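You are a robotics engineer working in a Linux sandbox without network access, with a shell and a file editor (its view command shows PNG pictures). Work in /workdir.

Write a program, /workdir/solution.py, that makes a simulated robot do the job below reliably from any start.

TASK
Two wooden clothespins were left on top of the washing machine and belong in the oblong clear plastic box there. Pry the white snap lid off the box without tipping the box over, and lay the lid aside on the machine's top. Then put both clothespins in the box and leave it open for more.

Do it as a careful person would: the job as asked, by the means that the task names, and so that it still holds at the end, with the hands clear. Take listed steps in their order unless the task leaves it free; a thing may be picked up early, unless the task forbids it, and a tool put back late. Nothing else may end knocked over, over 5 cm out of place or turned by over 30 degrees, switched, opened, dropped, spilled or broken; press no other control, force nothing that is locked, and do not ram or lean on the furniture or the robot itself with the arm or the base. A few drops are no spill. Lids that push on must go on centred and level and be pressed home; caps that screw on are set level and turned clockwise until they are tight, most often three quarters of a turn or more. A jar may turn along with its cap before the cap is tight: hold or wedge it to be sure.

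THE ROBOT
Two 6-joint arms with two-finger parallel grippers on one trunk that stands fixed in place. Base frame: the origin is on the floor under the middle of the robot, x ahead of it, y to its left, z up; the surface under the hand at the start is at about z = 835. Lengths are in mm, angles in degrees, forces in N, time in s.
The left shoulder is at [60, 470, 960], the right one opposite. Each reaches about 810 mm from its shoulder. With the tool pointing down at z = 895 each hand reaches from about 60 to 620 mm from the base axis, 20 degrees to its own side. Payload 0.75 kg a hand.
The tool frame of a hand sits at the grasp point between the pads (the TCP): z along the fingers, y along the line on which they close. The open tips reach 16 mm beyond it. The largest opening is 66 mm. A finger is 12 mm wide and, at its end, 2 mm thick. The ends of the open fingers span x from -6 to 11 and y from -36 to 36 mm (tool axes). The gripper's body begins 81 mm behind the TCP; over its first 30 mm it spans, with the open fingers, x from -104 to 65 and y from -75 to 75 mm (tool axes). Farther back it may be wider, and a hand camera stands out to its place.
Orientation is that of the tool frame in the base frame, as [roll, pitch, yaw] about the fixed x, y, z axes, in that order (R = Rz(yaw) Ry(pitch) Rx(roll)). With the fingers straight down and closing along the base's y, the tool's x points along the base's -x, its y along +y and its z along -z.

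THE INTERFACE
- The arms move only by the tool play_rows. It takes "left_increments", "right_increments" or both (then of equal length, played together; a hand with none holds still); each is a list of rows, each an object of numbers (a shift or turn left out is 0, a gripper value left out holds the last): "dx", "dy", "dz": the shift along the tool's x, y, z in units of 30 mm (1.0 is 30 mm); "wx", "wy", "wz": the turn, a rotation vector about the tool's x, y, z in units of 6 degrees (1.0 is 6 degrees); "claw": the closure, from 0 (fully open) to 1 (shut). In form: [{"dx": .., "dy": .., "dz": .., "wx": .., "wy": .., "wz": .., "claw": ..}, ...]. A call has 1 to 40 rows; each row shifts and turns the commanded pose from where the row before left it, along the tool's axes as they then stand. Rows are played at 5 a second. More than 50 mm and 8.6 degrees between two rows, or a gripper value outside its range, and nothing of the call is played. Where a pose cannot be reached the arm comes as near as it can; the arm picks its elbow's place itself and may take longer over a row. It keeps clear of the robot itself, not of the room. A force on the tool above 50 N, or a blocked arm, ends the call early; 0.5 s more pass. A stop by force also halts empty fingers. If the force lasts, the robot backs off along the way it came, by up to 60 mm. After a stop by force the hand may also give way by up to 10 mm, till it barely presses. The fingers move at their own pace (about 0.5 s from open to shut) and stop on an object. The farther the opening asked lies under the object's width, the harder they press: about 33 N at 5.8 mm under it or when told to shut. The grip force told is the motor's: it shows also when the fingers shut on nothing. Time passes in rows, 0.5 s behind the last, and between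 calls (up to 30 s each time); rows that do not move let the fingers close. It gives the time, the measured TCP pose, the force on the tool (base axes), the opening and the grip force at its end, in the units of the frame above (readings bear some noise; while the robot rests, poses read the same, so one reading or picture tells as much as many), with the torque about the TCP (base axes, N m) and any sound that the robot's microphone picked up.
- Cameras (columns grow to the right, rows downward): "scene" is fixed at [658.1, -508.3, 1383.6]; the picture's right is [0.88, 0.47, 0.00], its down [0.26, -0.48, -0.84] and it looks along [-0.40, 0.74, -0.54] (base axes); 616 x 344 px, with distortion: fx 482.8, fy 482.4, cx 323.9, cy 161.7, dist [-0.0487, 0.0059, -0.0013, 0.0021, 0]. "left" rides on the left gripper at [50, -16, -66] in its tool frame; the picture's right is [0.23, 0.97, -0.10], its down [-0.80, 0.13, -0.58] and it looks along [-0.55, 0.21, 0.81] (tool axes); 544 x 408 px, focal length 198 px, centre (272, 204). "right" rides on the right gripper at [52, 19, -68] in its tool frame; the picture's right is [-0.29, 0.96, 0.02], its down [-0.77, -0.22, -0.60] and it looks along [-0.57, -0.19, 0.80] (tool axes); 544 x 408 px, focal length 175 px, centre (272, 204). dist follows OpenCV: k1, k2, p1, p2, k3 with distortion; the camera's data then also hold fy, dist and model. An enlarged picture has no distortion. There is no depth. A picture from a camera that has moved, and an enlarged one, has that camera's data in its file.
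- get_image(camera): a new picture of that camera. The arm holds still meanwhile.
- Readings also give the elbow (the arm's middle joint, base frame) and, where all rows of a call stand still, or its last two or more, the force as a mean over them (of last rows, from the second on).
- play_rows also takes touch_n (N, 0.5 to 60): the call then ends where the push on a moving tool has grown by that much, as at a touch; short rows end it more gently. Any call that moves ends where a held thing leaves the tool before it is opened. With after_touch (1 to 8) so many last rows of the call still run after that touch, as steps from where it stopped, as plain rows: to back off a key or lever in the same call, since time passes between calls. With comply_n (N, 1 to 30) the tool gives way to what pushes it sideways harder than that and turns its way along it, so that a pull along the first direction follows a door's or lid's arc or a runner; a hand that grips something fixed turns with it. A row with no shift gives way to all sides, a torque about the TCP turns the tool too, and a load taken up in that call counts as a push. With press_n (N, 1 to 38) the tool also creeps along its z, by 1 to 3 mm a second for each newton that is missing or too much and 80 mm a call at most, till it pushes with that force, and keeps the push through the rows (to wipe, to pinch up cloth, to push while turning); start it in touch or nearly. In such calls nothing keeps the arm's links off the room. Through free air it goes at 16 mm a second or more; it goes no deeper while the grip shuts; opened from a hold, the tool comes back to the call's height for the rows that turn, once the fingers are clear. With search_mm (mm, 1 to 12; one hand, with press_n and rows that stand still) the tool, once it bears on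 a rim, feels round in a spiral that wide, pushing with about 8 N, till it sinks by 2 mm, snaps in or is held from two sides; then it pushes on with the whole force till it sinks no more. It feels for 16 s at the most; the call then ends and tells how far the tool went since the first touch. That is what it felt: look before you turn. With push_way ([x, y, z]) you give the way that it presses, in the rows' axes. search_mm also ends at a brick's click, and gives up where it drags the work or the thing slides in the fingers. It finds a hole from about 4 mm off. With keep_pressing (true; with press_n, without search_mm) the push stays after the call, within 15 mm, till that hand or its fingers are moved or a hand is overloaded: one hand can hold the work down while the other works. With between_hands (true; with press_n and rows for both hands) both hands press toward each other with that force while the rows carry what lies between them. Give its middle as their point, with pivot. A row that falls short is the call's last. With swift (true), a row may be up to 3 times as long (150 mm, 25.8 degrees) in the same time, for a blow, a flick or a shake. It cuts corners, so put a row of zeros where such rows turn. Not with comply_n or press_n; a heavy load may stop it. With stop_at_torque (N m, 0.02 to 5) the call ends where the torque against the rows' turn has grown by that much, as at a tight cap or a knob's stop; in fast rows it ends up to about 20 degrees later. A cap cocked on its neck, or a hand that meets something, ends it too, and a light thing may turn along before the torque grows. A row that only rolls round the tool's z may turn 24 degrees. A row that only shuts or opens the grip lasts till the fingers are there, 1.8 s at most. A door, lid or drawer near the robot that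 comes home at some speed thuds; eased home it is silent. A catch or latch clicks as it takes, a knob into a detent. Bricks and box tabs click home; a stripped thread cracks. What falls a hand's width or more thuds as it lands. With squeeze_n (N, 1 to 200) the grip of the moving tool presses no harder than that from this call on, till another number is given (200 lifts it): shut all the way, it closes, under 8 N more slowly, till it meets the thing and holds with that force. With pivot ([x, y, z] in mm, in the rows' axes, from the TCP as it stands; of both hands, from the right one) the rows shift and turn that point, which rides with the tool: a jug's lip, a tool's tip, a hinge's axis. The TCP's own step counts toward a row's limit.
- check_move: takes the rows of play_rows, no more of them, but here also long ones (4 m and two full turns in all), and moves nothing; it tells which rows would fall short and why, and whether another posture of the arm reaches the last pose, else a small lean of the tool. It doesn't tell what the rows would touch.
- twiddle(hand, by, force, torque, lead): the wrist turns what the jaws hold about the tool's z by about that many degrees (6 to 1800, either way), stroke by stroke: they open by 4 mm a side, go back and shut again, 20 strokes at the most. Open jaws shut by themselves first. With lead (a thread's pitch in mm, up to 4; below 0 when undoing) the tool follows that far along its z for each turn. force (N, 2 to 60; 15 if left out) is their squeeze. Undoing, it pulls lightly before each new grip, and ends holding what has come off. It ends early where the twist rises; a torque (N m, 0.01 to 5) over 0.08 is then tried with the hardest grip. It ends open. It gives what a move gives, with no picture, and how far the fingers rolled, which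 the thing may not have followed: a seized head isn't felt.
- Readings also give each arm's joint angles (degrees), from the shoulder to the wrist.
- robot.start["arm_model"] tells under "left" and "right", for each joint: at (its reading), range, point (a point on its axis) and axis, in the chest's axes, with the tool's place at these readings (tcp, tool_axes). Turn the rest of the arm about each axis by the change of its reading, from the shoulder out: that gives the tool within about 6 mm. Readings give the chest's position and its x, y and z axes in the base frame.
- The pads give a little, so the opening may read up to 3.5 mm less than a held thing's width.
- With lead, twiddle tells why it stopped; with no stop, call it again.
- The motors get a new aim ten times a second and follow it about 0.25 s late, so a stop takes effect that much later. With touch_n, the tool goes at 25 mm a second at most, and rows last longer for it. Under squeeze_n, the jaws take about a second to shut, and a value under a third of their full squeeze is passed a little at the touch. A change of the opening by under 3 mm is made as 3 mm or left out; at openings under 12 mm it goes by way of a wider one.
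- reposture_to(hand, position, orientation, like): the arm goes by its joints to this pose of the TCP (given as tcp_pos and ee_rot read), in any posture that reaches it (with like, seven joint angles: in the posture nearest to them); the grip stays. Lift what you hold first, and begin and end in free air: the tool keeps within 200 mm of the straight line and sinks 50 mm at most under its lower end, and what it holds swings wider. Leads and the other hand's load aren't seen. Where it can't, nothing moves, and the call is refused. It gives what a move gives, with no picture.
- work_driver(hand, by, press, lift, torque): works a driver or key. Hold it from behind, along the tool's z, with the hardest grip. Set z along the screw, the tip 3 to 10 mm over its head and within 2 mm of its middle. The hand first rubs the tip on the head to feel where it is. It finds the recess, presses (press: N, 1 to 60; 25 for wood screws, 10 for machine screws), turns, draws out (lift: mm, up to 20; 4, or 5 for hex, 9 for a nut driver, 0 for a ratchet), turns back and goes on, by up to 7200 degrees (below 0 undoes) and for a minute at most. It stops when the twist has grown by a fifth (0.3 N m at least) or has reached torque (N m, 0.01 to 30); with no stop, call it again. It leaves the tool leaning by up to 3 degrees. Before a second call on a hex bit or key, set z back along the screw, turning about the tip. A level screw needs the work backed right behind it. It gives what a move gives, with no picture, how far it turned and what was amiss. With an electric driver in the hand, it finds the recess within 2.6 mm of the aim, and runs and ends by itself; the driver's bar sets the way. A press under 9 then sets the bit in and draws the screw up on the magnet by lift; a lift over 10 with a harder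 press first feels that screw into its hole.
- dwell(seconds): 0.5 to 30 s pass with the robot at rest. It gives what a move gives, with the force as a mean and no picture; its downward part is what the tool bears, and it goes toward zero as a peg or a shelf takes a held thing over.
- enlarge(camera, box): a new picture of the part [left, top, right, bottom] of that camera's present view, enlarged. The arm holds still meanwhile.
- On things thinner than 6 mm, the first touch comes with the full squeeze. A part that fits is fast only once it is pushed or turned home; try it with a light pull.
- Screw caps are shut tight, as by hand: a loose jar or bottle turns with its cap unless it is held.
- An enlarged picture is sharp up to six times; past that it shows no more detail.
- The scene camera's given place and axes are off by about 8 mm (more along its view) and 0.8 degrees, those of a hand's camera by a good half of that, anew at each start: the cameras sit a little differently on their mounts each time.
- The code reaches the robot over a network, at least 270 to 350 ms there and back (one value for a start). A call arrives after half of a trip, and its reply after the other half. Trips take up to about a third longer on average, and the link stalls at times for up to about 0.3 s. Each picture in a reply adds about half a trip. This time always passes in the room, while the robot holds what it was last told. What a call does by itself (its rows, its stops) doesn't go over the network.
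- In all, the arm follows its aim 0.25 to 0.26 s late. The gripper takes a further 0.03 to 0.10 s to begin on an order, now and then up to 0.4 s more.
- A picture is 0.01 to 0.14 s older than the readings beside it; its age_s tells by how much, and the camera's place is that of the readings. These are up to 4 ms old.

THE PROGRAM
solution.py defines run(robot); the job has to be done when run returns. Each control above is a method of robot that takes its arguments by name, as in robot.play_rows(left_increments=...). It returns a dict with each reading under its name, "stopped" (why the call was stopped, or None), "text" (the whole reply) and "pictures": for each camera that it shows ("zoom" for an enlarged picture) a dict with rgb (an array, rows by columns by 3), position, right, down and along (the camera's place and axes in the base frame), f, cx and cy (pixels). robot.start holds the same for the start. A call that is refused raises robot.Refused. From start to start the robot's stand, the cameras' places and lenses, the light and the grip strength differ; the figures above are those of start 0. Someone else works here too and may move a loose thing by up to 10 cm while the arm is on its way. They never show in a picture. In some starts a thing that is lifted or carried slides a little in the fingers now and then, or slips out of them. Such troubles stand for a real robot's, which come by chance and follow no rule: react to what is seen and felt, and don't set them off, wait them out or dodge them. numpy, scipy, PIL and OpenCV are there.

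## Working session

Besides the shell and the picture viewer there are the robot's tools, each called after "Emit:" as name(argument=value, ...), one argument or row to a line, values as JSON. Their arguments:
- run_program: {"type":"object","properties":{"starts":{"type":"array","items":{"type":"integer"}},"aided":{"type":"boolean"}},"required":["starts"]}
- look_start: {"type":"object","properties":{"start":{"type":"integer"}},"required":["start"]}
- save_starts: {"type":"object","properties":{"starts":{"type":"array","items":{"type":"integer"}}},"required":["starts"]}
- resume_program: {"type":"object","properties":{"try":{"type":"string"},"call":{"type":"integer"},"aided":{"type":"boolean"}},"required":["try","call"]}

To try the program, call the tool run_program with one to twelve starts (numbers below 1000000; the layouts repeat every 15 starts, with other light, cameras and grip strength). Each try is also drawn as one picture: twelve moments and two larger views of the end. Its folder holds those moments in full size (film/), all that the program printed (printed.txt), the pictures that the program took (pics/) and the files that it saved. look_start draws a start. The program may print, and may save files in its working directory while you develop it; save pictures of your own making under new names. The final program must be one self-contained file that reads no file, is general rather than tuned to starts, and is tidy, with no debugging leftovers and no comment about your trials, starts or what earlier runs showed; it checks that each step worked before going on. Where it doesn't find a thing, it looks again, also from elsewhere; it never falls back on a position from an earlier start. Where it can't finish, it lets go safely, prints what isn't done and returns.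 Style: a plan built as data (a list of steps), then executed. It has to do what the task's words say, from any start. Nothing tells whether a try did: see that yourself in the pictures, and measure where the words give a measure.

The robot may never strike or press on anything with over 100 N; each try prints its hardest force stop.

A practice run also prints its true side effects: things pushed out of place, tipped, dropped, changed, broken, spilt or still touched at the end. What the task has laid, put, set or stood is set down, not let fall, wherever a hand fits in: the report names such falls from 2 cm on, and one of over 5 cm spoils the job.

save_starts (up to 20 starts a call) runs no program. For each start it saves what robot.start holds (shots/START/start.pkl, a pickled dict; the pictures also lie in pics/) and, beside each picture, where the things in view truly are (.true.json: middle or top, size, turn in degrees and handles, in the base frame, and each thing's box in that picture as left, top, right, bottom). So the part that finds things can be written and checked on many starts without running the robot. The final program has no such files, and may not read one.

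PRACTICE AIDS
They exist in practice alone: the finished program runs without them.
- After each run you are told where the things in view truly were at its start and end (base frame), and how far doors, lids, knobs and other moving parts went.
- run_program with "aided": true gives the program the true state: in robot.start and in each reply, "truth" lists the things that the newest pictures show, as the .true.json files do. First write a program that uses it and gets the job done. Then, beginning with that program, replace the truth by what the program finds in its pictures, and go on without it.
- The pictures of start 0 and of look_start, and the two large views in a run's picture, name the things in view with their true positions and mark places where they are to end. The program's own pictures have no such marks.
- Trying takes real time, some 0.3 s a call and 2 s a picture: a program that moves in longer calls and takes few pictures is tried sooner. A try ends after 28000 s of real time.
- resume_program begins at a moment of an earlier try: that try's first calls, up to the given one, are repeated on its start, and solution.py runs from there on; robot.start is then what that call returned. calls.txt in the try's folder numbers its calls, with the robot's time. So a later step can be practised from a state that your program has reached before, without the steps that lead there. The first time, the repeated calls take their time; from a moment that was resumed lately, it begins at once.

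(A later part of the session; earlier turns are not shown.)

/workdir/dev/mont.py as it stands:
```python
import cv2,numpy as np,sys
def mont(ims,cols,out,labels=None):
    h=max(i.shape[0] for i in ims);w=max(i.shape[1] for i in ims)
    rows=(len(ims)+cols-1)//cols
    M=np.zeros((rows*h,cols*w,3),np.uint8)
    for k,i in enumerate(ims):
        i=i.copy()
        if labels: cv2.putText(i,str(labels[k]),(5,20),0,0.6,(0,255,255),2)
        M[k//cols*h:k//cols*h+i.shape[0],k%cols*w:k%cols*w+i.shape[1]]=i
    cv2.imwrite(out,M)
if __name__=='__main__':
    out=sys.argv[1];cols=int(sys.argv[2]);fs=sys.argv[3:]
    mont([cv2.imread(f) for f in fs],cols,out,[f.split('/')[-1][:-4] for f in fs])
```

```bash
cd /workdir; cat src/e_planner.py src/g_plan.py; cat dev/spy.py dev/full.py dev/mk.sh
```

```text
# ---------------------------------------------------------------- how to take a pin and put it in

def block(*layers):
    """Corners of a part of the hand, from layers (x from, x to, half width, z)."""
    return np.array([[x, side * y, z] for *span, y, z in layers for x in span for side in (1, -1)], float)


HAND = [block((-2, 9, 10, 16), (-25, 22, 41, -50), (-35, 25, 43, -81)),         # fingers
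        block((35, 66, 35, -60), (35, 70, 35, -100)),                           # camera
        block((-35, 35, 75, -81), (-35, 35, 75, -130)),                         # rail
        block((-104, -35, 25, -81), (-104, -35, 25, -115))]                     # bracket
HAND_FACES = [ConvexHull(corners).equations for corners in HAND]


def traced(loop, count=80):
    """Points evenly spread along a closed line."""
    loop = np.vstack([loop, loop[:1]])
    way = np.r_[0, np.cumsum(np.linalg.norm(np.diff(loop, axis=0), axis=1))]
    return np.column_stack([np.interp(np.linspace(0, way[-1], count), way, axis) for axis in loop.T])


RIM_POINTS = np.vstack([traced(ring(141, 72, 20, RIM)), traced(ring(155, 86, 26, RIM)), traced(ring(148, 80, 24, 35))])
LID_POINTS = traced(ring(162, 93, 28, 63))
PIN_POINTS = np.linspace([-50, 0, PIN_RADIUS], [50, 0, PIN_RADIUS], 15)
HOPELESS = 40.0                         # the cost from which a pose is not tried


def clearance(tool, points):
    """How far the points are from a hand at that pose."""
    local = tool.local(points)
    return min((local @ faces[:, :3].T + faces[:, 3]).max(1).min() for faces in HAND_FACES)


def strain(arm, tool, room):
    """The cost of a pose that leaves the hand so little room or stretches the arm."""
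    return max(12 - room, 0) + max(4 - room, 0) + max(14 - arm.chain.slack(tool), 0) ** 2 / 6


@dataclass(frozen=True)
class Choice:
    cost: float
    tool: Pose                          # in the frame of the pin or the box


def cheapest(arm, frame, choices):
    for choice in sorted(choices, key=lambda choice: choice.cost)[:5]:
        if choice.cost < HOPELESS and arm.chain.reaches(frame @ choice.tool, slack=2):
            return choice
    return Choice(np.inf, None)


@dataclass(frozen=True)
class Grip:
    """A way to hold a pin: near the end that points back to the arm, which leans over from there."""
    arm: Arm
    dip: float
    offset: float

    @property
    def tool(self):
        return tool_pose([-self.offset, 0, -4], 0, self.dip)

    def pick(self, pin, obstacles):
        """How to come down on a lying pin; the hand may lean sideways."""
        choices, table = [], pin.p[2] - PIN_RADIUS
        for lean in (0, 8, -8, 15, -15, 21, -21, 27, -27, 33, -33):
            tool = self.tool.turned([lean, 0, 0], np.zeros(3))
            room = min(clearance(pin @ tool, obstacles), (pin @ tool).at(np.vstack(HAND[1:]))[:, 2].min() - table)
            choices.append(Choice(strain(self.arm, pin @ tool, room) + (lean / 7.5) ** 2, tool))
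        return cheapest(self.arm, pin, choices)

    def place(self, box, scale):
        """How to lay the pin in the box, far end first; the fingers are too wide to reach the floor."""
        choices, rest, tool = [], FLOOR + PIN_RADIUS, self.tool
        for slope, lean, back in itertools.product((9, 13, 17, 21), (0, 8, 16, 24), (-12, -4, 4, 12)):
            rise = np.sin(np.radians(slope))
            drop = PIN_LENGTH / 2 * rise
            depth = RIM * scale - rest - drop - self.offset * rise
            middle = np.array([back * self.arm.sign, -1.3 * depth * np.tan(np.radians(lean)), rest + drop])
            pin = Pose(middle, turn([-lean, 0, 0]) @ turn(UP * 90 * (1 + self.arm.sign)) @ turn([0, slope, 0]))
            cost = strain(self.arm, box @ pin @ tool, clearance(pin @ tool, RIM_POINTS * scale))
            choices.append(Choice(cost + 0.9 * (drop - 8) + 0.05 * lean + 0.1 * abs(back), pin @ tool))
        return cheapest(self.arm, box, choices)


def facing_away(pin, arm):
    """The pin's pose with its x pointing away from the arm's shoulder."""
    return pin if pin.R[:, 0] @ (pin.p - arm.chain.shoulder) > 0 else pin.turned(UP * 180, pin.p)


# ---------------------------------------------------------------- the plan

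@dataclass(frozen=True)
class Goal:
    text: str
    met: Callable[[Job], bool]
    tries: int = 5


@dataclass(frozen=True)
class Step:
    goal: Goal
    text: str
    action: Callable[[Job], None]       # raises Setback if it does not work out


LID_LOOSE = Goal("lid pried loose", lambda job: job.lid_is_loose or job.lid is not None)
LID_ASIDE = Goal("lid laid aside", lambda job: job.lid_is_aside)
FIRST_PIN = Goal("first clothespin in the box", lambda job: job.stowed >= 1)
SECOND_PIN = Goal("second clothespin in the box", lambda job: job.stowed >= 2)
RIM_FREE = Goal("no clothespin leaning on the box's rim", lambda job: not job.pin_leans, tries=1)
HANDS_CLEAR = Goal("hands clear", lambda job: all(map(job.is_parked, job.arms)))

PRY_STEPS = [("get the hands and their cameras ready", Job.prepare_hands),
             ("find the box", Job.find_box),
             ("choose a free place for the lid", Job.choose_spot),
             ("bring the hands to the box's ends", Job.close_in),
             ("take hold of the lid's right tab", Job.hold_box),
             ("pry the lid loose", Job.pry)]
LID_STEPS = [("have the lid in hand", Job.retake_lid),
             ("lift the lid off", Job.lift_lid),
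             ("lay the lid aside", Job.lay_lid_aside),
             ("see the lid lie beside the open box", Job.check_lid_aside)]
PIN_STEPS = [("find the open box", Job.find_open_box),
             ("find a clothespin", Job.find_pin),
             ("choose a hand and a grip", Job.choose_grip),
             ("set the fingers down around the clothespin", Job.straddle_pin),
             ("pick the clothespin up", Job.pick_pin),
             ("carry the clothespin over the box", Job.carry_pin),
             ("lay the clothespin in the box", Job.stow_pin),
             ("see the clothespin lie in the box", Job.check_pin_in_box)]
PLAN = [*(Step(LID_LOOSE, *step) for step in PRY_STEPS),
        *(Step(LID_ASIDE, *step) for step in LID_STEPS),
        *(Step(FIRST_PIN, *step) for step in PIN_STEPS),
        *(Step(SECOND_PIN, *step) for step in PIN_STEPS),
        Step(RIM_FREE, "draw a clothespin off the rim", Job.draw_pin_in),
        Step(HANDS_CLEAR, "take the hands clear", Job.park)]


def run(robot):
    """Work through the steps whose goals are not yet met. If one goes wrong, let go and begin anew."""
    job, goals = Job(robot), [step.goal for step in PLAN]
    index, setbacks = 0, Counter()
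    while index < len(PLAN) and setbacks[goals[index]] < goals[index].tries:
        step = PLAN[index]
        try:
            if not step.goal.met(job):
                step.action(job)
            index += 1
        except Exception as setback:
            print(f"Could not {step.text}: {setback}.")
            job.let_go()
            setbacks[step.goal] += 1
            index = 0
    undone = [goal.text for goal in dict.fromkeys(goals) if not goal.met(job)]
    if undone:
        print(f"Not done: {'; '.join(undone)}.")
    else:
        print("Done: the lid lies aside and both clothespins are in the open box.")


import pickle, time
np.set_printoptions(precision=1,suppress=True,linewidth=200)
class Spy:
    def __init__(s,robot):
        global SPY; SPY=s
        s.r=robot; s.start=robot.start; s.Refused=robot.Refused; s.log=[]; s.truth=None; s.tag=''; s.note('start',{},robot.start); s.n=0
    def note(s,name,kw,rep):
        if 'truth' in rep: s.truth=rep['truth']
        d={k:v for k,v in rep.items() if k not in('pictures','text')}
        d['pictures']={c:{k:(v if k!='rgb' else cv2.imencode('.png',v)[1]) for k,v in p.items()} for c,p in rep.get('pictures',{}).items()}
        s.log.append((name,{k:v for k,v in kw.items() if 'incr' not in k},s.tag,d))
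    def save(s): pickle.dump(s.log,open('log.pkl','wb'))
    def __getattr__(s,name):
        def f(**kw):
            rep=getattr(s.r,name)(**kw); s.note(name,kw,rep); return rep
        return f
    def thing(s,name,k=0): return [t for t in s.truth if t['name']==name and 'centre' in t][k]
    def state(s,*names):
        return ' '.join(f"{t['name'][-3:]}{[int(v) for v in t['centre']]}y{t['yaw']:.0f}t{t['tilt']:.0f}".replace(' ','') for t in s.truth or [] if t['name'][-3:] in(names or('box','lid')) and 'centre' in t and 'yaw' in t)
_trace=trace_pin
def trace_pin(view,pin0):
    pin,n=_trace(view,pin0); im=np.ascontiguousarray(view.rgb[:,:,::-1].astype(np.uint8))
    for p in view.pixels(pin.at(PIN_POINTS*(1,1,0))): cv2.circle(im,tuple(np.round(p).astype(int).tolist()),2,(255,0,0),-1)
    cv2.putText(im,f'{SPY.n} {SPY.tag} {n}',(5,im.shape[0]-8),0,0.6,(0,255,0),2); cv2.imwrite(f'fit{SPY.n:02d}.jpg',im); SPY.n+=1
    SPY.log[-1][1].setdefault('fits',[]).append(dict(camera=astuple(view.camera),guess=astuple(pin0),doubt=(1,1,1,1),pose=astuple(pin),match=n,hidden=cv2.imencode('.png',view.hidden)[1],tries=0,shape=[]))
    return pin,n
_locate=locate
def locate(view,shape,guess,doubt,tries=100):
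    pose,m=_locate(view,shape,guess,doubt,tries)
    im=np.ascontiguousarray(view.rgb[:,:,::-1].astype(np.uint8))
    for p in outline(view,shape,pose).pixels: cv2.circle(im,tuple(np.round(p*16).astype(int).tolist()),12,(0,0,255),-1,cv2.LINE_AA,4)
    cv2.putText(im,f'{SPY.n} {SPY.tag} {m:.2f}',(5,im.shape[0]-8),0,0.6,(0,255,0),2); cv2.imwrite(f'fit{SPY.n:02d}.jpg',im); SPY.n+=1
    SPY.log[-1][1].setdefault('fits',[]).append(dict(camera=astuple(view.camera),guess=astuple(guess),doubt=astuple(doubt),pose=astuple(pose),match=m,hidden=cv2.imencode('.png',view.hidden)[1],tries=tries,shape=[astuple(p) for p in shape]))
    return pose,m
_run=run
def run(robot):
    global PLAN
    r=Spy(robot); out=open('out.txt','w'); notes=[]
    def say(*a): print(*a,file=out,flush=True)
    def tap(name):
        f=getattr(Job,name)
        def g(*a,**k):
            v=f(*a,**k); notes.append(f'{name[:5]}={round(float(v),2 if abs(v)<3 else 0)}'); return v
        setattr(Job,name,g)
    for name in('touch_down','slope_of_lid','box_stands','wood_seen','overhang'): tap(name)
    def wrap(step):
        def act(job):
            r.tag=step.action.__name__; n=len(r.log); err=''; notes.clear(); r.job=job
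            try: step.action(job)
            except Setback as e: err='!! '+str(e)[:200]; raise
            finally:
                fits=[round(f['match'],2) for l in r.log[n:] for f in l[1].get('fits',[])]
                extra={'hold_box':lambda:np.round([*job.sizes,job.scale],3).tolist(),'choose_spot':lambda:job.spot,
                  'choose_grip':lambda:f'{job.grip.arm.side} {job.grip.dip} {job.grip.offset} {job.grip.pick(job.pin,job.obstacles).cost:.0f} {job.grip.place(job.box,job.scale).cost:.0f}'}.get(r.tag,lambda:'')
                try: extra=extra()
                except Exception: extra=''
                say(f"#{n}-{len(r.log)-1} t{job.rig.readings['time']:.0f} {r.tag} f{r.n-len(fits)}{fits} {extra} {' '.join(notes)} gap {job.left.gap:.1f} {job.right.gap:.1f}",[l[3]['heard'] for l in r.log[n:] if l[3].get('heard')] or '',r.state('box','pin' if 'pin' in r.tag else 'lid') if err or r.tag in('hold_box','pry','lift_lid','lay_lid_aside','pick_pin','stow_pin') else '',err)
        return replace(step,action=act)
    PLAN=[wrap(s) for s in PLAN]
    try: _run(r)
    finally: r.save()
cd /workdir; if [ "$1" = final ]; then cat src/[a-g]_*.py > solution.py; else cat src/[a-g]_*.py dev/spy.py dev/${1:-full}.py > solution.py; fi; python -c "import solution"
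python dev/lint.py
```

View /workdir/runs/032_start312/film.png

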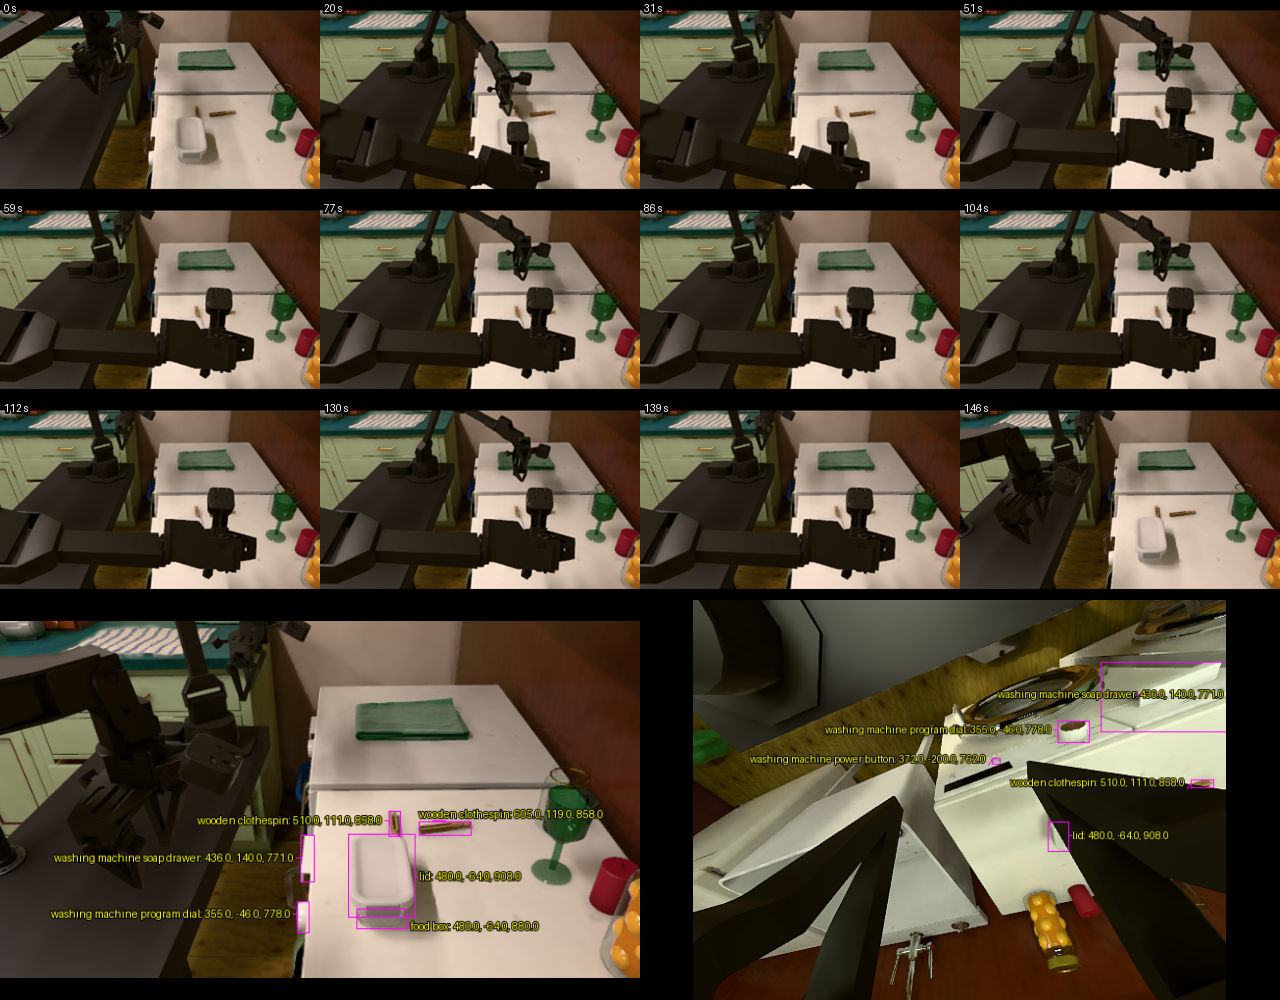

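```bash
cd /workdir; cat runs/032_start312/calls.txt | cut -c1-160 | head -30; cd runs/032_start312/pics; python /workdir/dev/mont.py /tmp/m312.png 3 001_zoom.png 002_zoom.png 003_zoom.png 006_zoom.png 007_zoom.png 010_zoom.png 016_zoom.png 019_zoom.png 027_zoom.png
```

```text
1 0.2 s enlarge
2 1.6 s enlarge
3 3.1 s enlarge
4 13.5 s play_rows
5 13.8 s enlarge
6 15.8 s enlarge
7 20.4 s play_rows
8 20.6 s enlarge
9 31.0 s play_rows
10 39.9 s play_rows
11 40.9 s play_rows
12 41.2 s enlarge
13 50.8 s play_rows
14 51.1 s enlarge
15 59.4 s play_rows
16 67.0 s play_rows
17 67.3 s enlarge
18 77.0 s play_rows
19 77.3 s enlarge
20 85.6 s play_rows
21 93.3 s play_rows
22 93.6 s enlarge
23 103.6 s play_rows
24 103.9 s enlarge
25 112.2 s play_rows
26 119.9 s play_rows
27 120.2 s enlarge
28 130.1 s play_rows
29 130.4 s enlarge
30 138.7 s play_rows
```

View /tmp/m312.png

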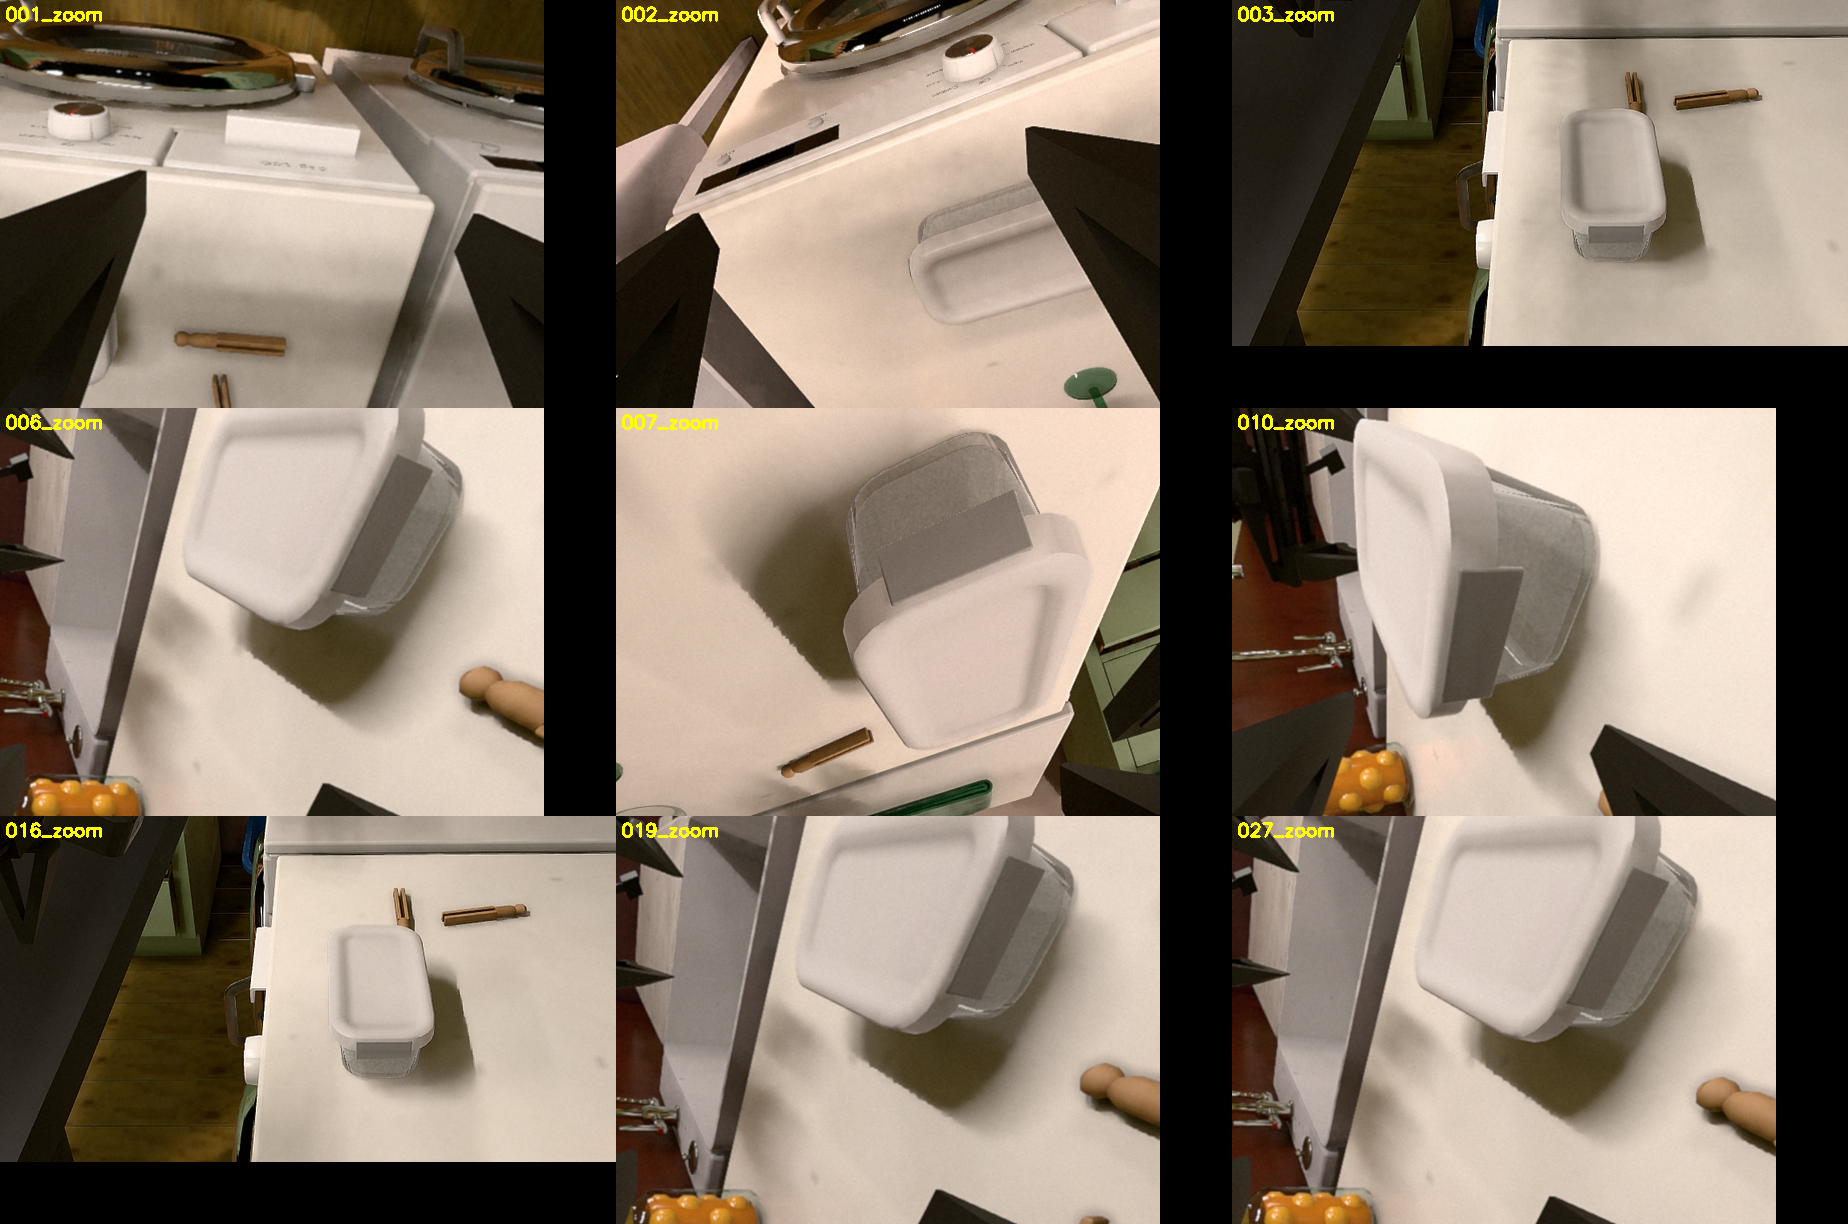

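```bash
cd /workdir; cp -r src /tmp/src_f2; cp solution.py /tmp/solution_f2.py; sh dev/mk.sh; cat src/a_motion.py
```

```text
undefined set() set() unused {'thing', 'time'}
"""Pry the lid off the clear box, lay it aside and put both clothespins in the box.

Lengths are in mm, angles in degrees. The arms read their pose some millimetres and degrees off,
so every contact is aimed with the camera of the hand that makes it.
"""
import itertools
import re
from collections import Counter
from contextlib import suppress
from dataclasses import astuple, dataclass, replace
from functools import cached_property
from typing import Callable

import cv2
import numpy as np
from scipy import ndimage
from scipy.spatial import ConvexHull
from scipy.spatial.transform import Rotation

UP = np.array([0.0, 0.0, 1.0])
FULL_GAP = 66.0
TIP = np.array([3.4, 0.0, 16.0])        # middle between the fingertips, in the tool frame


class Setback(Exception):
    """A step did not work out; the text says how."""


# ---------------------------------------------------------------- geometry

def unit(v):
    v = np.asarray(v, float)
    return v / np.maximum(np.linalg.norm(v, axis=-1, keepdims=True), 1e-9)


def turn(vector):
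    """Rotation matrix of a rotation vector."""
    return Rotation.from_rotvec(np.asarray(vector, float), degrees=True).as_matrix()


def turn_vector(matrix):
    return Rotation.from_matrix(matrix).as_rotvec(degrees=True)


def heading(yaw):
    return np.array([np.cos(np.radians(yaw)), np.sin(np.radians(yaw)), 0.0])


def yaw_of(direction):
    return float(np.degrees(np.arctan2(direction[1], direction[0])))


@dataclass(frozen=True)
class Pose:
    p: np.ndarray
    R: np.ndarray

    def at(self, points):
        """Points of this frame, in the outer frame."""
        return np.asarray(points, float) @ self.R.T + self.p

    def local(self, points):
        return (np.asarray(points, float) - self.p) @ self.R

    def __matmul__(self, other):
        return Pose(self.at(other.p), self.R @ other.R)

    def inverse(self):
        return Pose(-self.p @ self.R, self.R.T)

    def shifted(self, by):
        return Pose(self.p + by, self.R)

    def turned(self, vector, about):
        R = turn(vector)
        return Pose(about + R @ (self.p - about), R @ self.R)


def level_pose(point, yaw):
    return Pose(np.asarray(point, float), turn(UP * yaw))


def levelled(pose):
    return level_pose(pose.p, yaw_of(pose.R[:, 0]))


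def grid(xs, ys, z=0.0):
    """Level points, in rows of equal y."""
    return np.stack([*np.meshgrid(xs, ys), np.full((len(ys), len(xs)), z)], -1).astype(float)


def tool_pose(point, yaw, dip, roll=0.0, tool_point=TIP):
    """The pose that has tool_point at point, with the fingers heading along yaw and dipping
    below the level. Without roll they close level and the hand's camera is underneath."""
    ahead = heading(yaw)
    z = ahead * np.cos(np.radians(dip)) - UP * np.sin(np.radians(dip))
    y = np.cross(UP, ahead)
    R = np.column_stack([np.cross(y, z), y, z]) @ turn(UP * roll)
    return Pose(np.asarray(point, float) - R @ tool_point, R)


# ---------------------------------------------------------------- arms

class Chain:
    """Kinematics of one arm."""
    JOINTS = [0, 1, 3, 4, 5, 6]

    def __init__(self, start, side):
        model, chest = start["arm_model"][side], np.array(start["chest position"])
        self.rest = np.array(model["at"])[self.JOINTS]
        self.limits = np.array(model["range"])[self.JOINTS]
        self.points = np.array(model["point"])[self.JOINTS] + chest
        self.axes = unit(np.array(model["axis"])[self.JOINTS])
        self.tool = Pose(np.array(model["tcp"]) + chest,
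                         Rotation.from_matrix(np.array(model["tool_axes"]).T).as_matrix())
        self.shoulder, elbow, wrist = self.points[[1, 2, 4]]
        self.wrist = self.tool.local(wrist)
        self.length = np.linalg.norm(elbow - self.shoulder) + np.linalg.norm(wrist - elbow)

    def forward(self, q):
        """The tool's pose and its Jacobian (mm and degrees per degree)."""
        link, points, axes = Pose(np.zeros(3), np.eye(3)), [], []
        turns = turn(self.axes * (q - self.rest)[:, None])
        for point, axis, R in zip(self.points, self.axes, turns):
            points.append(link.at(point))
            axes.append(link.R @ axis)
            link = link @ Pose(point - R @ point, R)
        tool = link @ self.tool
        shifts = np.radians(np.cross(axes, tool.p - np.array(points)))
        return tool, np.vstack([shifts.T, np.array(axes).T])

    def solve(self, pose, q):
        """The joint angles near q that reach the pose."""
        q = np.array(q, float)
        for _ in range(60):
            tool, jacobian = self.forward(q)
            miss = np.r_[pose.p - tool.p, turn_vector(pose.R @ tool.R.T)]
            if np.abs(miss).max() < 1e-3:
                break
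            step = np.linalg.solve(jacobian.T @ jacobian + 1e-4 * np.eye(6), jacobian.T @ miss)
            q += step * min(1.0, 15.0 / np.abs(step).max())
            q[2] = max(q[2], self.limits[2, 0])
        return q

    def posture(self, pose):
        """The joint angles of the pose with the wrist bent the usual way."""
        q = self.solve(pose, self.rest)
        if q[4] < 0:
            q[3:] = q[3] + 180, -q[4], q[5] + 180
        return (q + 180) % 360 - 180

    def slack(self, pose):
        """How much farther the arm could stretch at this pose."""
        return self.length - np.linalg.norm(pose.at(self.wrist) - self.shoulder)

    def reaches(self, pose, slack=8.0):
        if self.slack(pose) < slack:
            return False
        q = self.posture(pose)
        return bool(q[4] > 10 and np.all(q > self.limits[:, 0] + 3) and np.all(q < self.limits[:, 1] - 3))

    def within_reach(self, pose, slack=5.0):
        """The pose, drawn level toward the shoulder as far as the arm's length needs."""
        out = pose.at(self.wrist) - self.shoulder
        most = np.sqrt(max((self.length - slack) ** 2 - out[2] ** 2, 1.0))
        out[2] = 0.0
        return pose.shifted(-unit(out) * max(np.linalg.norm(out) - most, 0.0))


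class Arm:
    """One soft arm. Its commands lead the wanted pose by what friction and a wanted push need."""
    SAG = np.array([0.03, -0.6, 0.0, 0.0, -0.17, 0.0])
    FRICTION = np.array([0.15, 1.2, 0.5, 0.22, 0.3, 0.12])
    STIFFNESS = np.array([3.0, 2.6, 4.0, 4.0, 4.0, 2.0])       # N m per degree

    def __init__(self, rig, side):
        self.rig, self.side = rig, side
        self.sign = 1.0 if side == "left" else -1.0
        self.chain = Chain(rig.start, side)
        self.command = self.goal = self.pose
        self.sense = np.zeros(6)                # which way each joint moved last
        self.lead = np.array([self.SAG - self.FRICTION, self.SAG + self.FRICTION])
        self.push = np.zeros(3)
        self.gripping = False

    @property
    def pose(self):
        read = self.rig.readings
        R = Rotation.from_euler("xyz", read[self.side + "_ee_rot"], degrees=True).as_matrix()
        return Pose(np.array(read[self.side + "_tcp_pos"], float), R)

    @property
    def joints(self):
        read = np.array(self.rig.readings[self.side + "_joint angles"])[Chain.JOINTS]
        return self.chain.solve(self.pose, read)

    @property
    def gap(self):
        return self.rig.readings[self.side + "_finger_gap"]

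    @property
    def force(self):
        return np.array(self.rig.readings[self.side + "_ft_force"], float)

    def path(self, goal, step):
        """Poses along a straight line to the goal; a large turn goes the way of the joints."""
        origin = self.goal
        swing = turn_vector(origin.R.T @ goal.R)
        angle = np.linalg.norm(swing)
        if angle > 25:
            first, last = self.chain.solve(origin, self.joints), self.chain.posture(goal)
            angle = max(angle, np.abs(last - first)[3:].sum() / 1.3)
        count = int(max(np.linalg.norm(goal.p - origin.p) / step, angle / min(5.0, step / 2)) + 1)
        poses = []
        for part in np.arange(1, count + 1) / count:
            if angle > 25:
                R = self.chain.forward(first + (last - first) * part)[0].R
            else:
                R = origin.R @ turn(swing * part)
            poses.append(self.chain.within_reach(Pose(origin.p + (goal.p - origin.p) * part, R)))
        return poses

    def rows(self, poses):
        q, rows = self.chain.solve(self.goal, self.joints), []
        for pose in poses:
            q, before = self.chain.solve(pose, q), q
            self.sense = np.clip(self.sense + (q - before) / 0.08, -1, 1)
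            lead = (self.lead[0] * (1 - self.sense) + self.lead[1] * (1 + self.sense)) / 2
            torque = np.degrees(self.chain.forward(q)[1][:3]).T @ self.push / 1000
            command = self.chain.forward(q + lead + torque / self.STIFFNESS)[0]
            change = self.command.inverse() @ command
            swing = turn_vector(change.R)
            parts = int(max(np.linalg.norm(swing) / 8.4, np.linalg.norm(change.p) / 48) + 1)
            for k in range(parts):
                values = np.r_[change.p @ turn(swing * k / parts) / 30, swing / 6] / parts
                rows.append(dict(zip(("dx", "dy", "dz", "wx", "wy", "wz"), map(float, values))))
            self.command, self.goal = command, pose
        return rows

    def learn_friction(self, before):
        """After a move through free air, correct the lead of the joints that moved."""
        now = self.joints
        miss = np.clip(self.chain.solve(self.goal, now) - now, -0.6, 0.6)
        for j in np.flatnonzero((np.abs(now - before) > 0.6) & (np.abs(self.sense) == 1)):
            self.lead[int(self.sense[j] > 0), j] += 0.5 * miss[j]


class Rig:
    """The robot, its newest readings and what it has heard."""

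    def __init__(self, robot):
        self.robot = robot
        self.start = self.readings = robot.start
        self.heard = []
        self.left, self.right = Arm(self, "left"), Arm(self, "right")
        self.arms = (self.left, self.right)

    def play(self, rows):
        """Play rows of one or both arms; the shorter list is filled up with rest."""
        count = max(map(len, rows.values()))
        rows = {arm.side + "_increments": some + [{"dx": 0.0}] * (count - len(some))
                for arm, some in rows.items()}
        for first in range(0, count, 40):
            try:
                self.readings = reply = self.robot.play_rows(
                    **{key: some[first:first + 40] for key, some in rows.items()}, squeeze_n=200)
                self.heard.append(str(reply.get("heard") or ""))
                trouble = reply["stopped"] or next((key for key in reply if "out of reach" in key), None)
            except self.robot.Refused as refusal:
                trouble = f"refused: {refusal}"
            if trouble:
                for arm in self.arms:
                    arm.command = arm.goal = arm.pose
                    arm.push = np.zeros(3)
                raise Setback(f"a move ended early ({trouble})")

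    def move(self, goals, step=25.0, free=True):
        """Take each arm through its pose or list of poses. free: nothing is touched on the way."""
        before, rows = {arm: arm.joints for arm in goals}, {}
        for arm, poses in goals.items():
            rows[arm] = []
            for pose in [poses] if isinstance(poses, Pose) else poses:
                rows[arm] += arm.rows(arm.path(arm.chain.within_reach(pose), step))
        self.play(rows)
        if free:
            for arm in goals:
                arm.learn_friction(before[arm])

    def ease(self, arm, pose):
        """Take the command of an arm that presses on something back to that pose, without lifting the arm."""
        arm.goal = arm.chain.within_reach(pose)
        self.move({arm: pose}, free=False)

    def grip(self, arm, gap):
        """Set the fingers to a gap; 0 grips. Gives the gap that they reach."""
        self.play({arm: [{"claw": float(np.clip(1 - gap / FULL_GAP, 0, 1))}]})
        arm.gripping = gap == 0
        return arm.gap
```

Emit:
run_program(
  starts=[312,302,304,310,313],
  aided=true,
)

```text
start 312: the program ran to its end; ended at 315 s after 146 calls; force stops 0; side effects: none; picture: runs/033_start312/film.png
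truly, at the start (base frame, mm): food box middle [480.0, -64.0, 880.0], turned 93.0 degrees; wooden clothespin middle [510.0, 111.0, 858.0], turned 93.0 degrees; wooden clothespin middle [605.0, 119.0, 858.0], turned -166.0 degrees; lid middle [480.0, -64.0, 908.0], turned 93.0 degrees; washing machine program dial middle [355.0, -46.0, 778.0], turned to -0.0 degrees (shut 0.0, open 315.0); washing machine soap drawer middle [436.0, 140.0, 771.0], slid to 0.0 (shut 0.0, open 200.0); tumble dryer start button middle [321.0, 323.0, 762.0], slid to -0.0 (shut 0.0, open 2.0); washing machine start button middle [378.0, -305.0, 762.0], slid to -0.0 (shut 0.0, open 2.0)
truly, at the end (base frame, mm): food box middle [487.0, -70.0, 880.0], turned 96.0 degrees; wooden clothespin middle [511.0, -74.0, 862.0], turned 94.0 degrees; food box top [487.0, -70.0, 855.0], turned 96.0 degrees; wooden clothespin middle [495.0, -77.0, 862.0], turned 96.0 degrees; washing machine power button middle [372.0, -200.0, 762.0], slid to -0.0 (shut 0.0, open 2.0); washing machine start button middle [378.0, -305.0, 762.0], slid to -0.0 (shut 0.0, open 2.0); washing machine program dial middle [355.0, -46.0, 778.0], turned to -0.0 degrees (shut 0.0, open 315.0); washing machine soap drawer middle [436.0, 140.0, 771.0], slid to 0.0 (shut 0.0, open 200.0)
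truly, parts that move: washing machine program dial turns from 0 (shut) to 315 (open) degrees: -0 at the start, -0 to -0 on the way, -0 at the end; washing machine soap drawer slides from 0 (shut) to 200 (open) mm: 0 at the start, 0 to 0 on the way, 0 at the end; tumble dryer start button slides from 0 (shut) to 2 (open) mm: -0 at the start, -0 to -0 on the way, -0 at the end; washing machine start button slides from 0 (shut) to 2 (open) mm: -0 at the start, -0 to -0 on the way, -0 at the end; washing machine power button slides from 0 (shut) to 2 (open) mm: -0 at the start, -0 to -0 on the way, -0 at the end; tumble dryer program dial turns from 0 (shut) to 315 (open) degrees: -0 at the start, -0 to -0 on the way, -0 at the end
Could not bring the hands to the box's ends: the left hand's camera does not see it where it was.
Could not set the fingers down around the clothespin: the hand's camera does not see it where it was.
Done: the lid lies aside and both clothespins are in the open box.

start 302: the program ran to its end; ended at 168 s after 64 calls; force stops 0; side effects: none; picture: runs/033_start302/film.png
truly, at the start (base frame, mm): food box middle [434.0, -131.0, 887.0], turned 85.0 degrees; wooden clothespin middle [488.0, 38.0, 864.0], turned 85.0 degrees; wooden clothespin middle [573.0, 15.0, 864.0], turned -179.0 degrees; lid middle [434.0, -131.0, 915.0], turned 85.0 degrees; washing machine soap drawer middle [418.0, 77.0, 777.0], slid to 0.0 (shut 0.0, open 200.0); washing machine program dial middle [312.0, -96.0, 784.0], turned to -0.0 degrees (shut 0.0, open 315.0); washing machine power button middle [308.0, -251.0, 768.0], slid to -0.0 (shut 0.0, open 2.0); washing machine start button middle [300.0, -356.0, 768.0], slid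 to -0.0 (shut 0.0, open 2.0)
truly, at the end (base frame, mm): food box middle [434.0, -130.0, 887.0], turned 85.0 degrees; wooden clothespin middle [488.0, 38.0, 864.0], turned 85.0 degrees; food box top [434.0, -130.0, 861.0], turned 85.0 degrees; wooden clothespin middle [573.0, 15.0, 864.0], turned -179.0 degrees; washing machine power button middle [308.0, -251.0, 768.0], slid to -0.0 (shut 0.0, open 2.0); tumble dryer start button middle [330.0, 274.0, 768.0], slid to -0.0 (shut 0.0, open 2.0); washing machine start button middle [300.0, -356.0, 768.0], slid to -0.0 (shut 0.0, open 2.0); washing machine program dial middle [312.0, -96.0, 784.0], turned to -0.0 degrees (shut 0.0, open 315.0); lid middle [555.0, -181.0, 875.0], turned 86.0 degrees; washing machine soap drawer middle [418.0, 77.0, 777.0], slid to 0.0 (shut 0.0, open 200.0); tumble dryer program dial middle [343.0, 534.0, 784.0], turned to -0.0 degrees (shut 0.0, open 315.0)
truly, parts that move: washing machine soap drawer slides from 0 (shut) to 200 (open) mm: 0 at the start, 0 to 0 on the way, 0 at the end; washing machine program dial turns from 0 (shut) to 315 (open) degrees: -0 at the start, -0 to -0 on the way, -0 at the end; washing machine power button slides from 0 (shut) to 2 (open) mm: -0 at the start, -0 to -0 on the way, -0 at the end; washing machine start button slides from 0 (shut) to 2 (open) mm: -0 at the start, -0 to -0 on the way, -0 at the end; tumble dryer start button slides from 0 (shut) to 2 (open) mm: -0 at the start, -0 to -0 on the way, -0 at the end; tumble dryer program dial turns from 0 (shut) to 315 (open) degrees: -0 at the start, -0 to -0 on the way, -0 at the end
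Could not set the fingers down around the clothespin: the hand does not reach it.
Could not set the fingers down around the clothespin: the hand's camera does not see it where it was.
Could not set the fingers down around the clothespin: the hand does not reach it.
Could not set the fingers down around the clothespin: the hand does not reach it.
Could not set the fingers down around the clothespin: the hand's camera does not see it where it was.
Not done: first clothespin in the box; second clothespin in the box.

start 304: the program ran to its end; ended at 283 s after 130 calls; force stops 0; side effects: none; picture: runs/033_start304/film.png
truly, at the start (base frame, mm): food box middle [402.0, -52.0, 873.0], turned 85.0 degrees; wooden clothespin middle [458.0, 116.0, 851.0], turned 85.0 degrees; wooden clothespin middle [538.0, 118.0, 851.0], turned 178.0 degrees; lid middle [402.0, -52.0, 900.0], turned 85.0 degrees; washing machine program dial middle [281.0, -15.0, 771.0], turned to -0.0 degrees (shut 0.0, open 315.0); washing machine power button middle [274.0, -170.0, 755.0], slid to -0.0 (shut 0.0, open 2.0); washing machine soap drawer middle [389.0, 156.0, 764.0], slid to 0.0 (shut 0.0, open 200.0); washing machine start button middle [264.0, -275.0, 755.0], slid to -0.0 (shut 0.0, open 2.0)
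truly, at the end (base frame, mm): food box middle [402.0, -51.0, 873.0], turned 87.0 degrees; wooden clothespin middle [405.0, -62.0, 855.0], turned 86.0 degrees; food box top [402.0, -51.0, 848.0], turned 87.0 degrees; wooden clothespin middle [402.0, -58.0, 867.0], turned 87.0 degrees; washing machine start button middle [264.0, -275.0, 755.0], slid to -0.0 (shut 0.0, open 2.0); washing machine power button middle [274.0, -170.0, 755.0], slid to -0.0 (shut 0.0, open 2.0); washing machine soap drawer middle [389.0, 156.0, 764.0], slid to 0.0 (shut 0.0, open 200.0); lid middle [521.0, -120.0, 862.0], turned 86.0 degrees; washing machine program dial middle [281.0, -15.0, 771.0], turned to -0.0 degrees (shut 0.0, open 315.0)
truly, parts that move: washing machine program dial turns from 0 (shut) to 315 (open) degrees: -0 at the start, -0 to -0 on the way, -0 at the end; washing machine power button slides from 0 (shut) to 2 (open) mm: -0 at the start, -0 to -0 on the way, -0 at the end; washing machine soap drawer slides from 0 (shut) to 200 (open) mm: 0 at the start, 0 to 0 on the way, 0 at the end; washing machine start button slides from 0 (shut) to 2 (open) mm: -0 at the start, -0 to -0 on the way, -0 at the end
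Could not set the fingers down around the clothespin: the hand's camera does not see it where it was.
Could not set the fingers down around the clothespin: the hand's camera does not see it where it was.
Done: the lid lies aside and both clothespins are in the open box.

start 310: the program ran to its end; ended at 369 s after 193 calls; force stops 0; side effects: none; picture: runs/033_start310/film.png
truly, at the start (base frame, mm): food box middle [454.0, -101.0, 874.0], turned 86.0 degrees; wooden clothespin middle [508.0, 68.0, 852.0], turned 86.0 degrees; wooden clothespin middle [605.0, 56.0, 852.0], turned -176.0 degrees; lid middle [454.0, -101.0, 902.0], turned 86.0 degrees; washing machine program dial middle [332.0, -66.0, 772.0], turned to -0.0 degrees (shut 0.0, open 315.0); washing machine soap drawer middle [438.0, 106.0, 765.0], slid to 0.0 (shut 0.0, open 200.0); washing machine power button middle [328.0, -221.0, 756.0], slid to -0.0 (shut 0.0, open 2.0); tumble dryer start button middle [349.0, 303.0, 756.0], slid to -0.0 (shut 0.0, open 2.0)
truly, at the end (base frame, mm): food box middle [449.0, -99.0, 874.0], turned 89.0 degrees; wooden clothespin middle [454.0, -115.0, 856.0], turned 87.0 degrees; food box top [449.0, -99.0, 849.0], turned 89.0 degrees; wooden clothespin middle [472.0, -104.0, 856.0], turned 88.0 degrees; washing machine power button middle [328.0, -221.0, 756.0], slid to -0.0 (shut 0.0, open 2.0); washing machine program dial middle [332.0, -66.0, 772.0], turned to -0.0 degrees (shut 0.0, open 315.0); washing machine soap drawer middle [438.0, 106.0, 765.0], slid to 0.0 (shut 0.0, open 200.0); lid middle [558.0, -101.0, 854.0], turned 65.0 degrees
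truly, parts that move: washing machine program dial turns from 0 (shut) to 315 (open) degrees: -0 at the start, -0 to -0 on the way, -0 at the end; washing machine soap drawer slides from 0 (shut) to 200 (open) mm: 0 at the start, 0 to 0 on the way, 0 at the end; washing machine power button slides from 0 (shut) to 2 (open) mm: -0 at the start, -0 to -0 on the way, -0 at the end; tumble dryer start button slides from 0 (shut) to 2 (open) mm: -0 at the start, -0 to -0 on the way, -0 at the end; washing machine start button slides from 0 (shut) to 2 (open) mm: -0 at the start, -0 to -0 on the way, -0 at the end; washing machine drum turns from 0 (shut) to 120 (open) degrees: -0 at the start, -0 to -0 on the way, -0 at the end; tumble dryer program dial turns from 0 (shut) to 315 (open) degrees: -0 at the start, -0 to -0 on the way, -0 at the end
Could not set the fingers down around the clothespin: the hand's camera does not see it where it was.
Could not pick the clothespin up: the fingers do not hold the clothespin.
Could not set the fingers down around the clothespin: the hand does not reach it.
Could not pick the clothespin up: the fingers do not hold the clothespin.
Done: the lid lies aside and both clothespins are in the open box.

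start 313: the program ran to its end; ended at 219 s after 99 calls; force stops 0; side effects: none; picture: runs/033_start313/film.png
truly, at the start (base frame, mm): food box middle [461.0, -64.0, 875.0], turned 96.0 degrees; wooden clothespin middle [482.0, 112.0, 853.0], turned 96.0 degrees; wooden clothespin middle [580.0, 114.0, 853.0], turned 173.0 degrees; lid middle [461.0, -64.0, 903.0], turned 96.0 degrees; washing machine program dial middle [335.0, -53.0, 773.0], turned to -0.0 degrees (shut 0.0, open 315.0); washing machine soap drawer middle [405.0, 136.0, 766.0], slid to 0.0 (shut 0.0, open 200.0); washing machine power button middle [360.0, -206.0, 757.0], slid to -0.0 (shut 0.0, open 2.0); washing machine start button middle [372.0, -311.0, 757.0], slid to -0.0 (shut 0.0, open 2.0); tumble dryer start button middle [281.0, 313.0, 757.0], slid to -0.0 (shut 0.0, open 2.0)
truly, at the end (base frame, mm): food box middle [460.0, -67.0, 875.0], turned 99.0 degrees; wooden clothespin middle [475.0, -63.0, 857.0], turned 96.0 degrees; food box top [460.0, -67.0, 850.0], turned 99.0 degrees; wooden clothespin middle [457.0, -76.0, 857.0], turned 94.0 degrees; washing machine power button middle [360.0, -206.0, 757.0], slid to -0.0 (shut 0.0, open 2.0); washing machine start button middle [372.0, -311.0, 757.0], slid to -0.0 (shut 0.0, open 2.0); washing machine soap drawer middle [405.0, 136.0, 766.0], slid to 0.0 (shut 0.0, open 200.0); washing machine program dial middle [335.0, -53.0, 773.0], turned to -0.0 degrees (shut 0.0, open 315.0)
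truly, parts that move: washing machine program dial turns from 0 (shut) to 315 (open) degrees: -0 at the start, -0 to -0 on the way, -0 at the end; washing machine soap drawer slides from 0 (shut) to 200 (open) mm: 0 at the start, 0 to 0 on the way, 0 at the end; washing machine power button slides from 0 (shut) to 2 (open) mm: -0 at the start, -0 to -0 on the way, -0 at the end; washing machine start button slides from 0 (shut) to 2 (open) mm: -0 at the start, -0 to -0 on the way, -0 at the end; tumble dryer start button slides from 0 (shut) to 2 (open) mm: -0 at the start, -0 to -0 on the way, -0 at the end; washing machine drum turns from 0 (shut) to 120 (open) degrees: -0 at the start, -0 to -0 on the way, -0 at the end; tumble dryer program dial turns from 0 (shut) to 315 (open) degrees: -0 at the start, -0 to -0 on the way, -0 at the end
Could not set the fingers down around the clothespin: the hand's camera does not see it where it was.
Done: the lid lies aside and both clothespins are in the open box.
```

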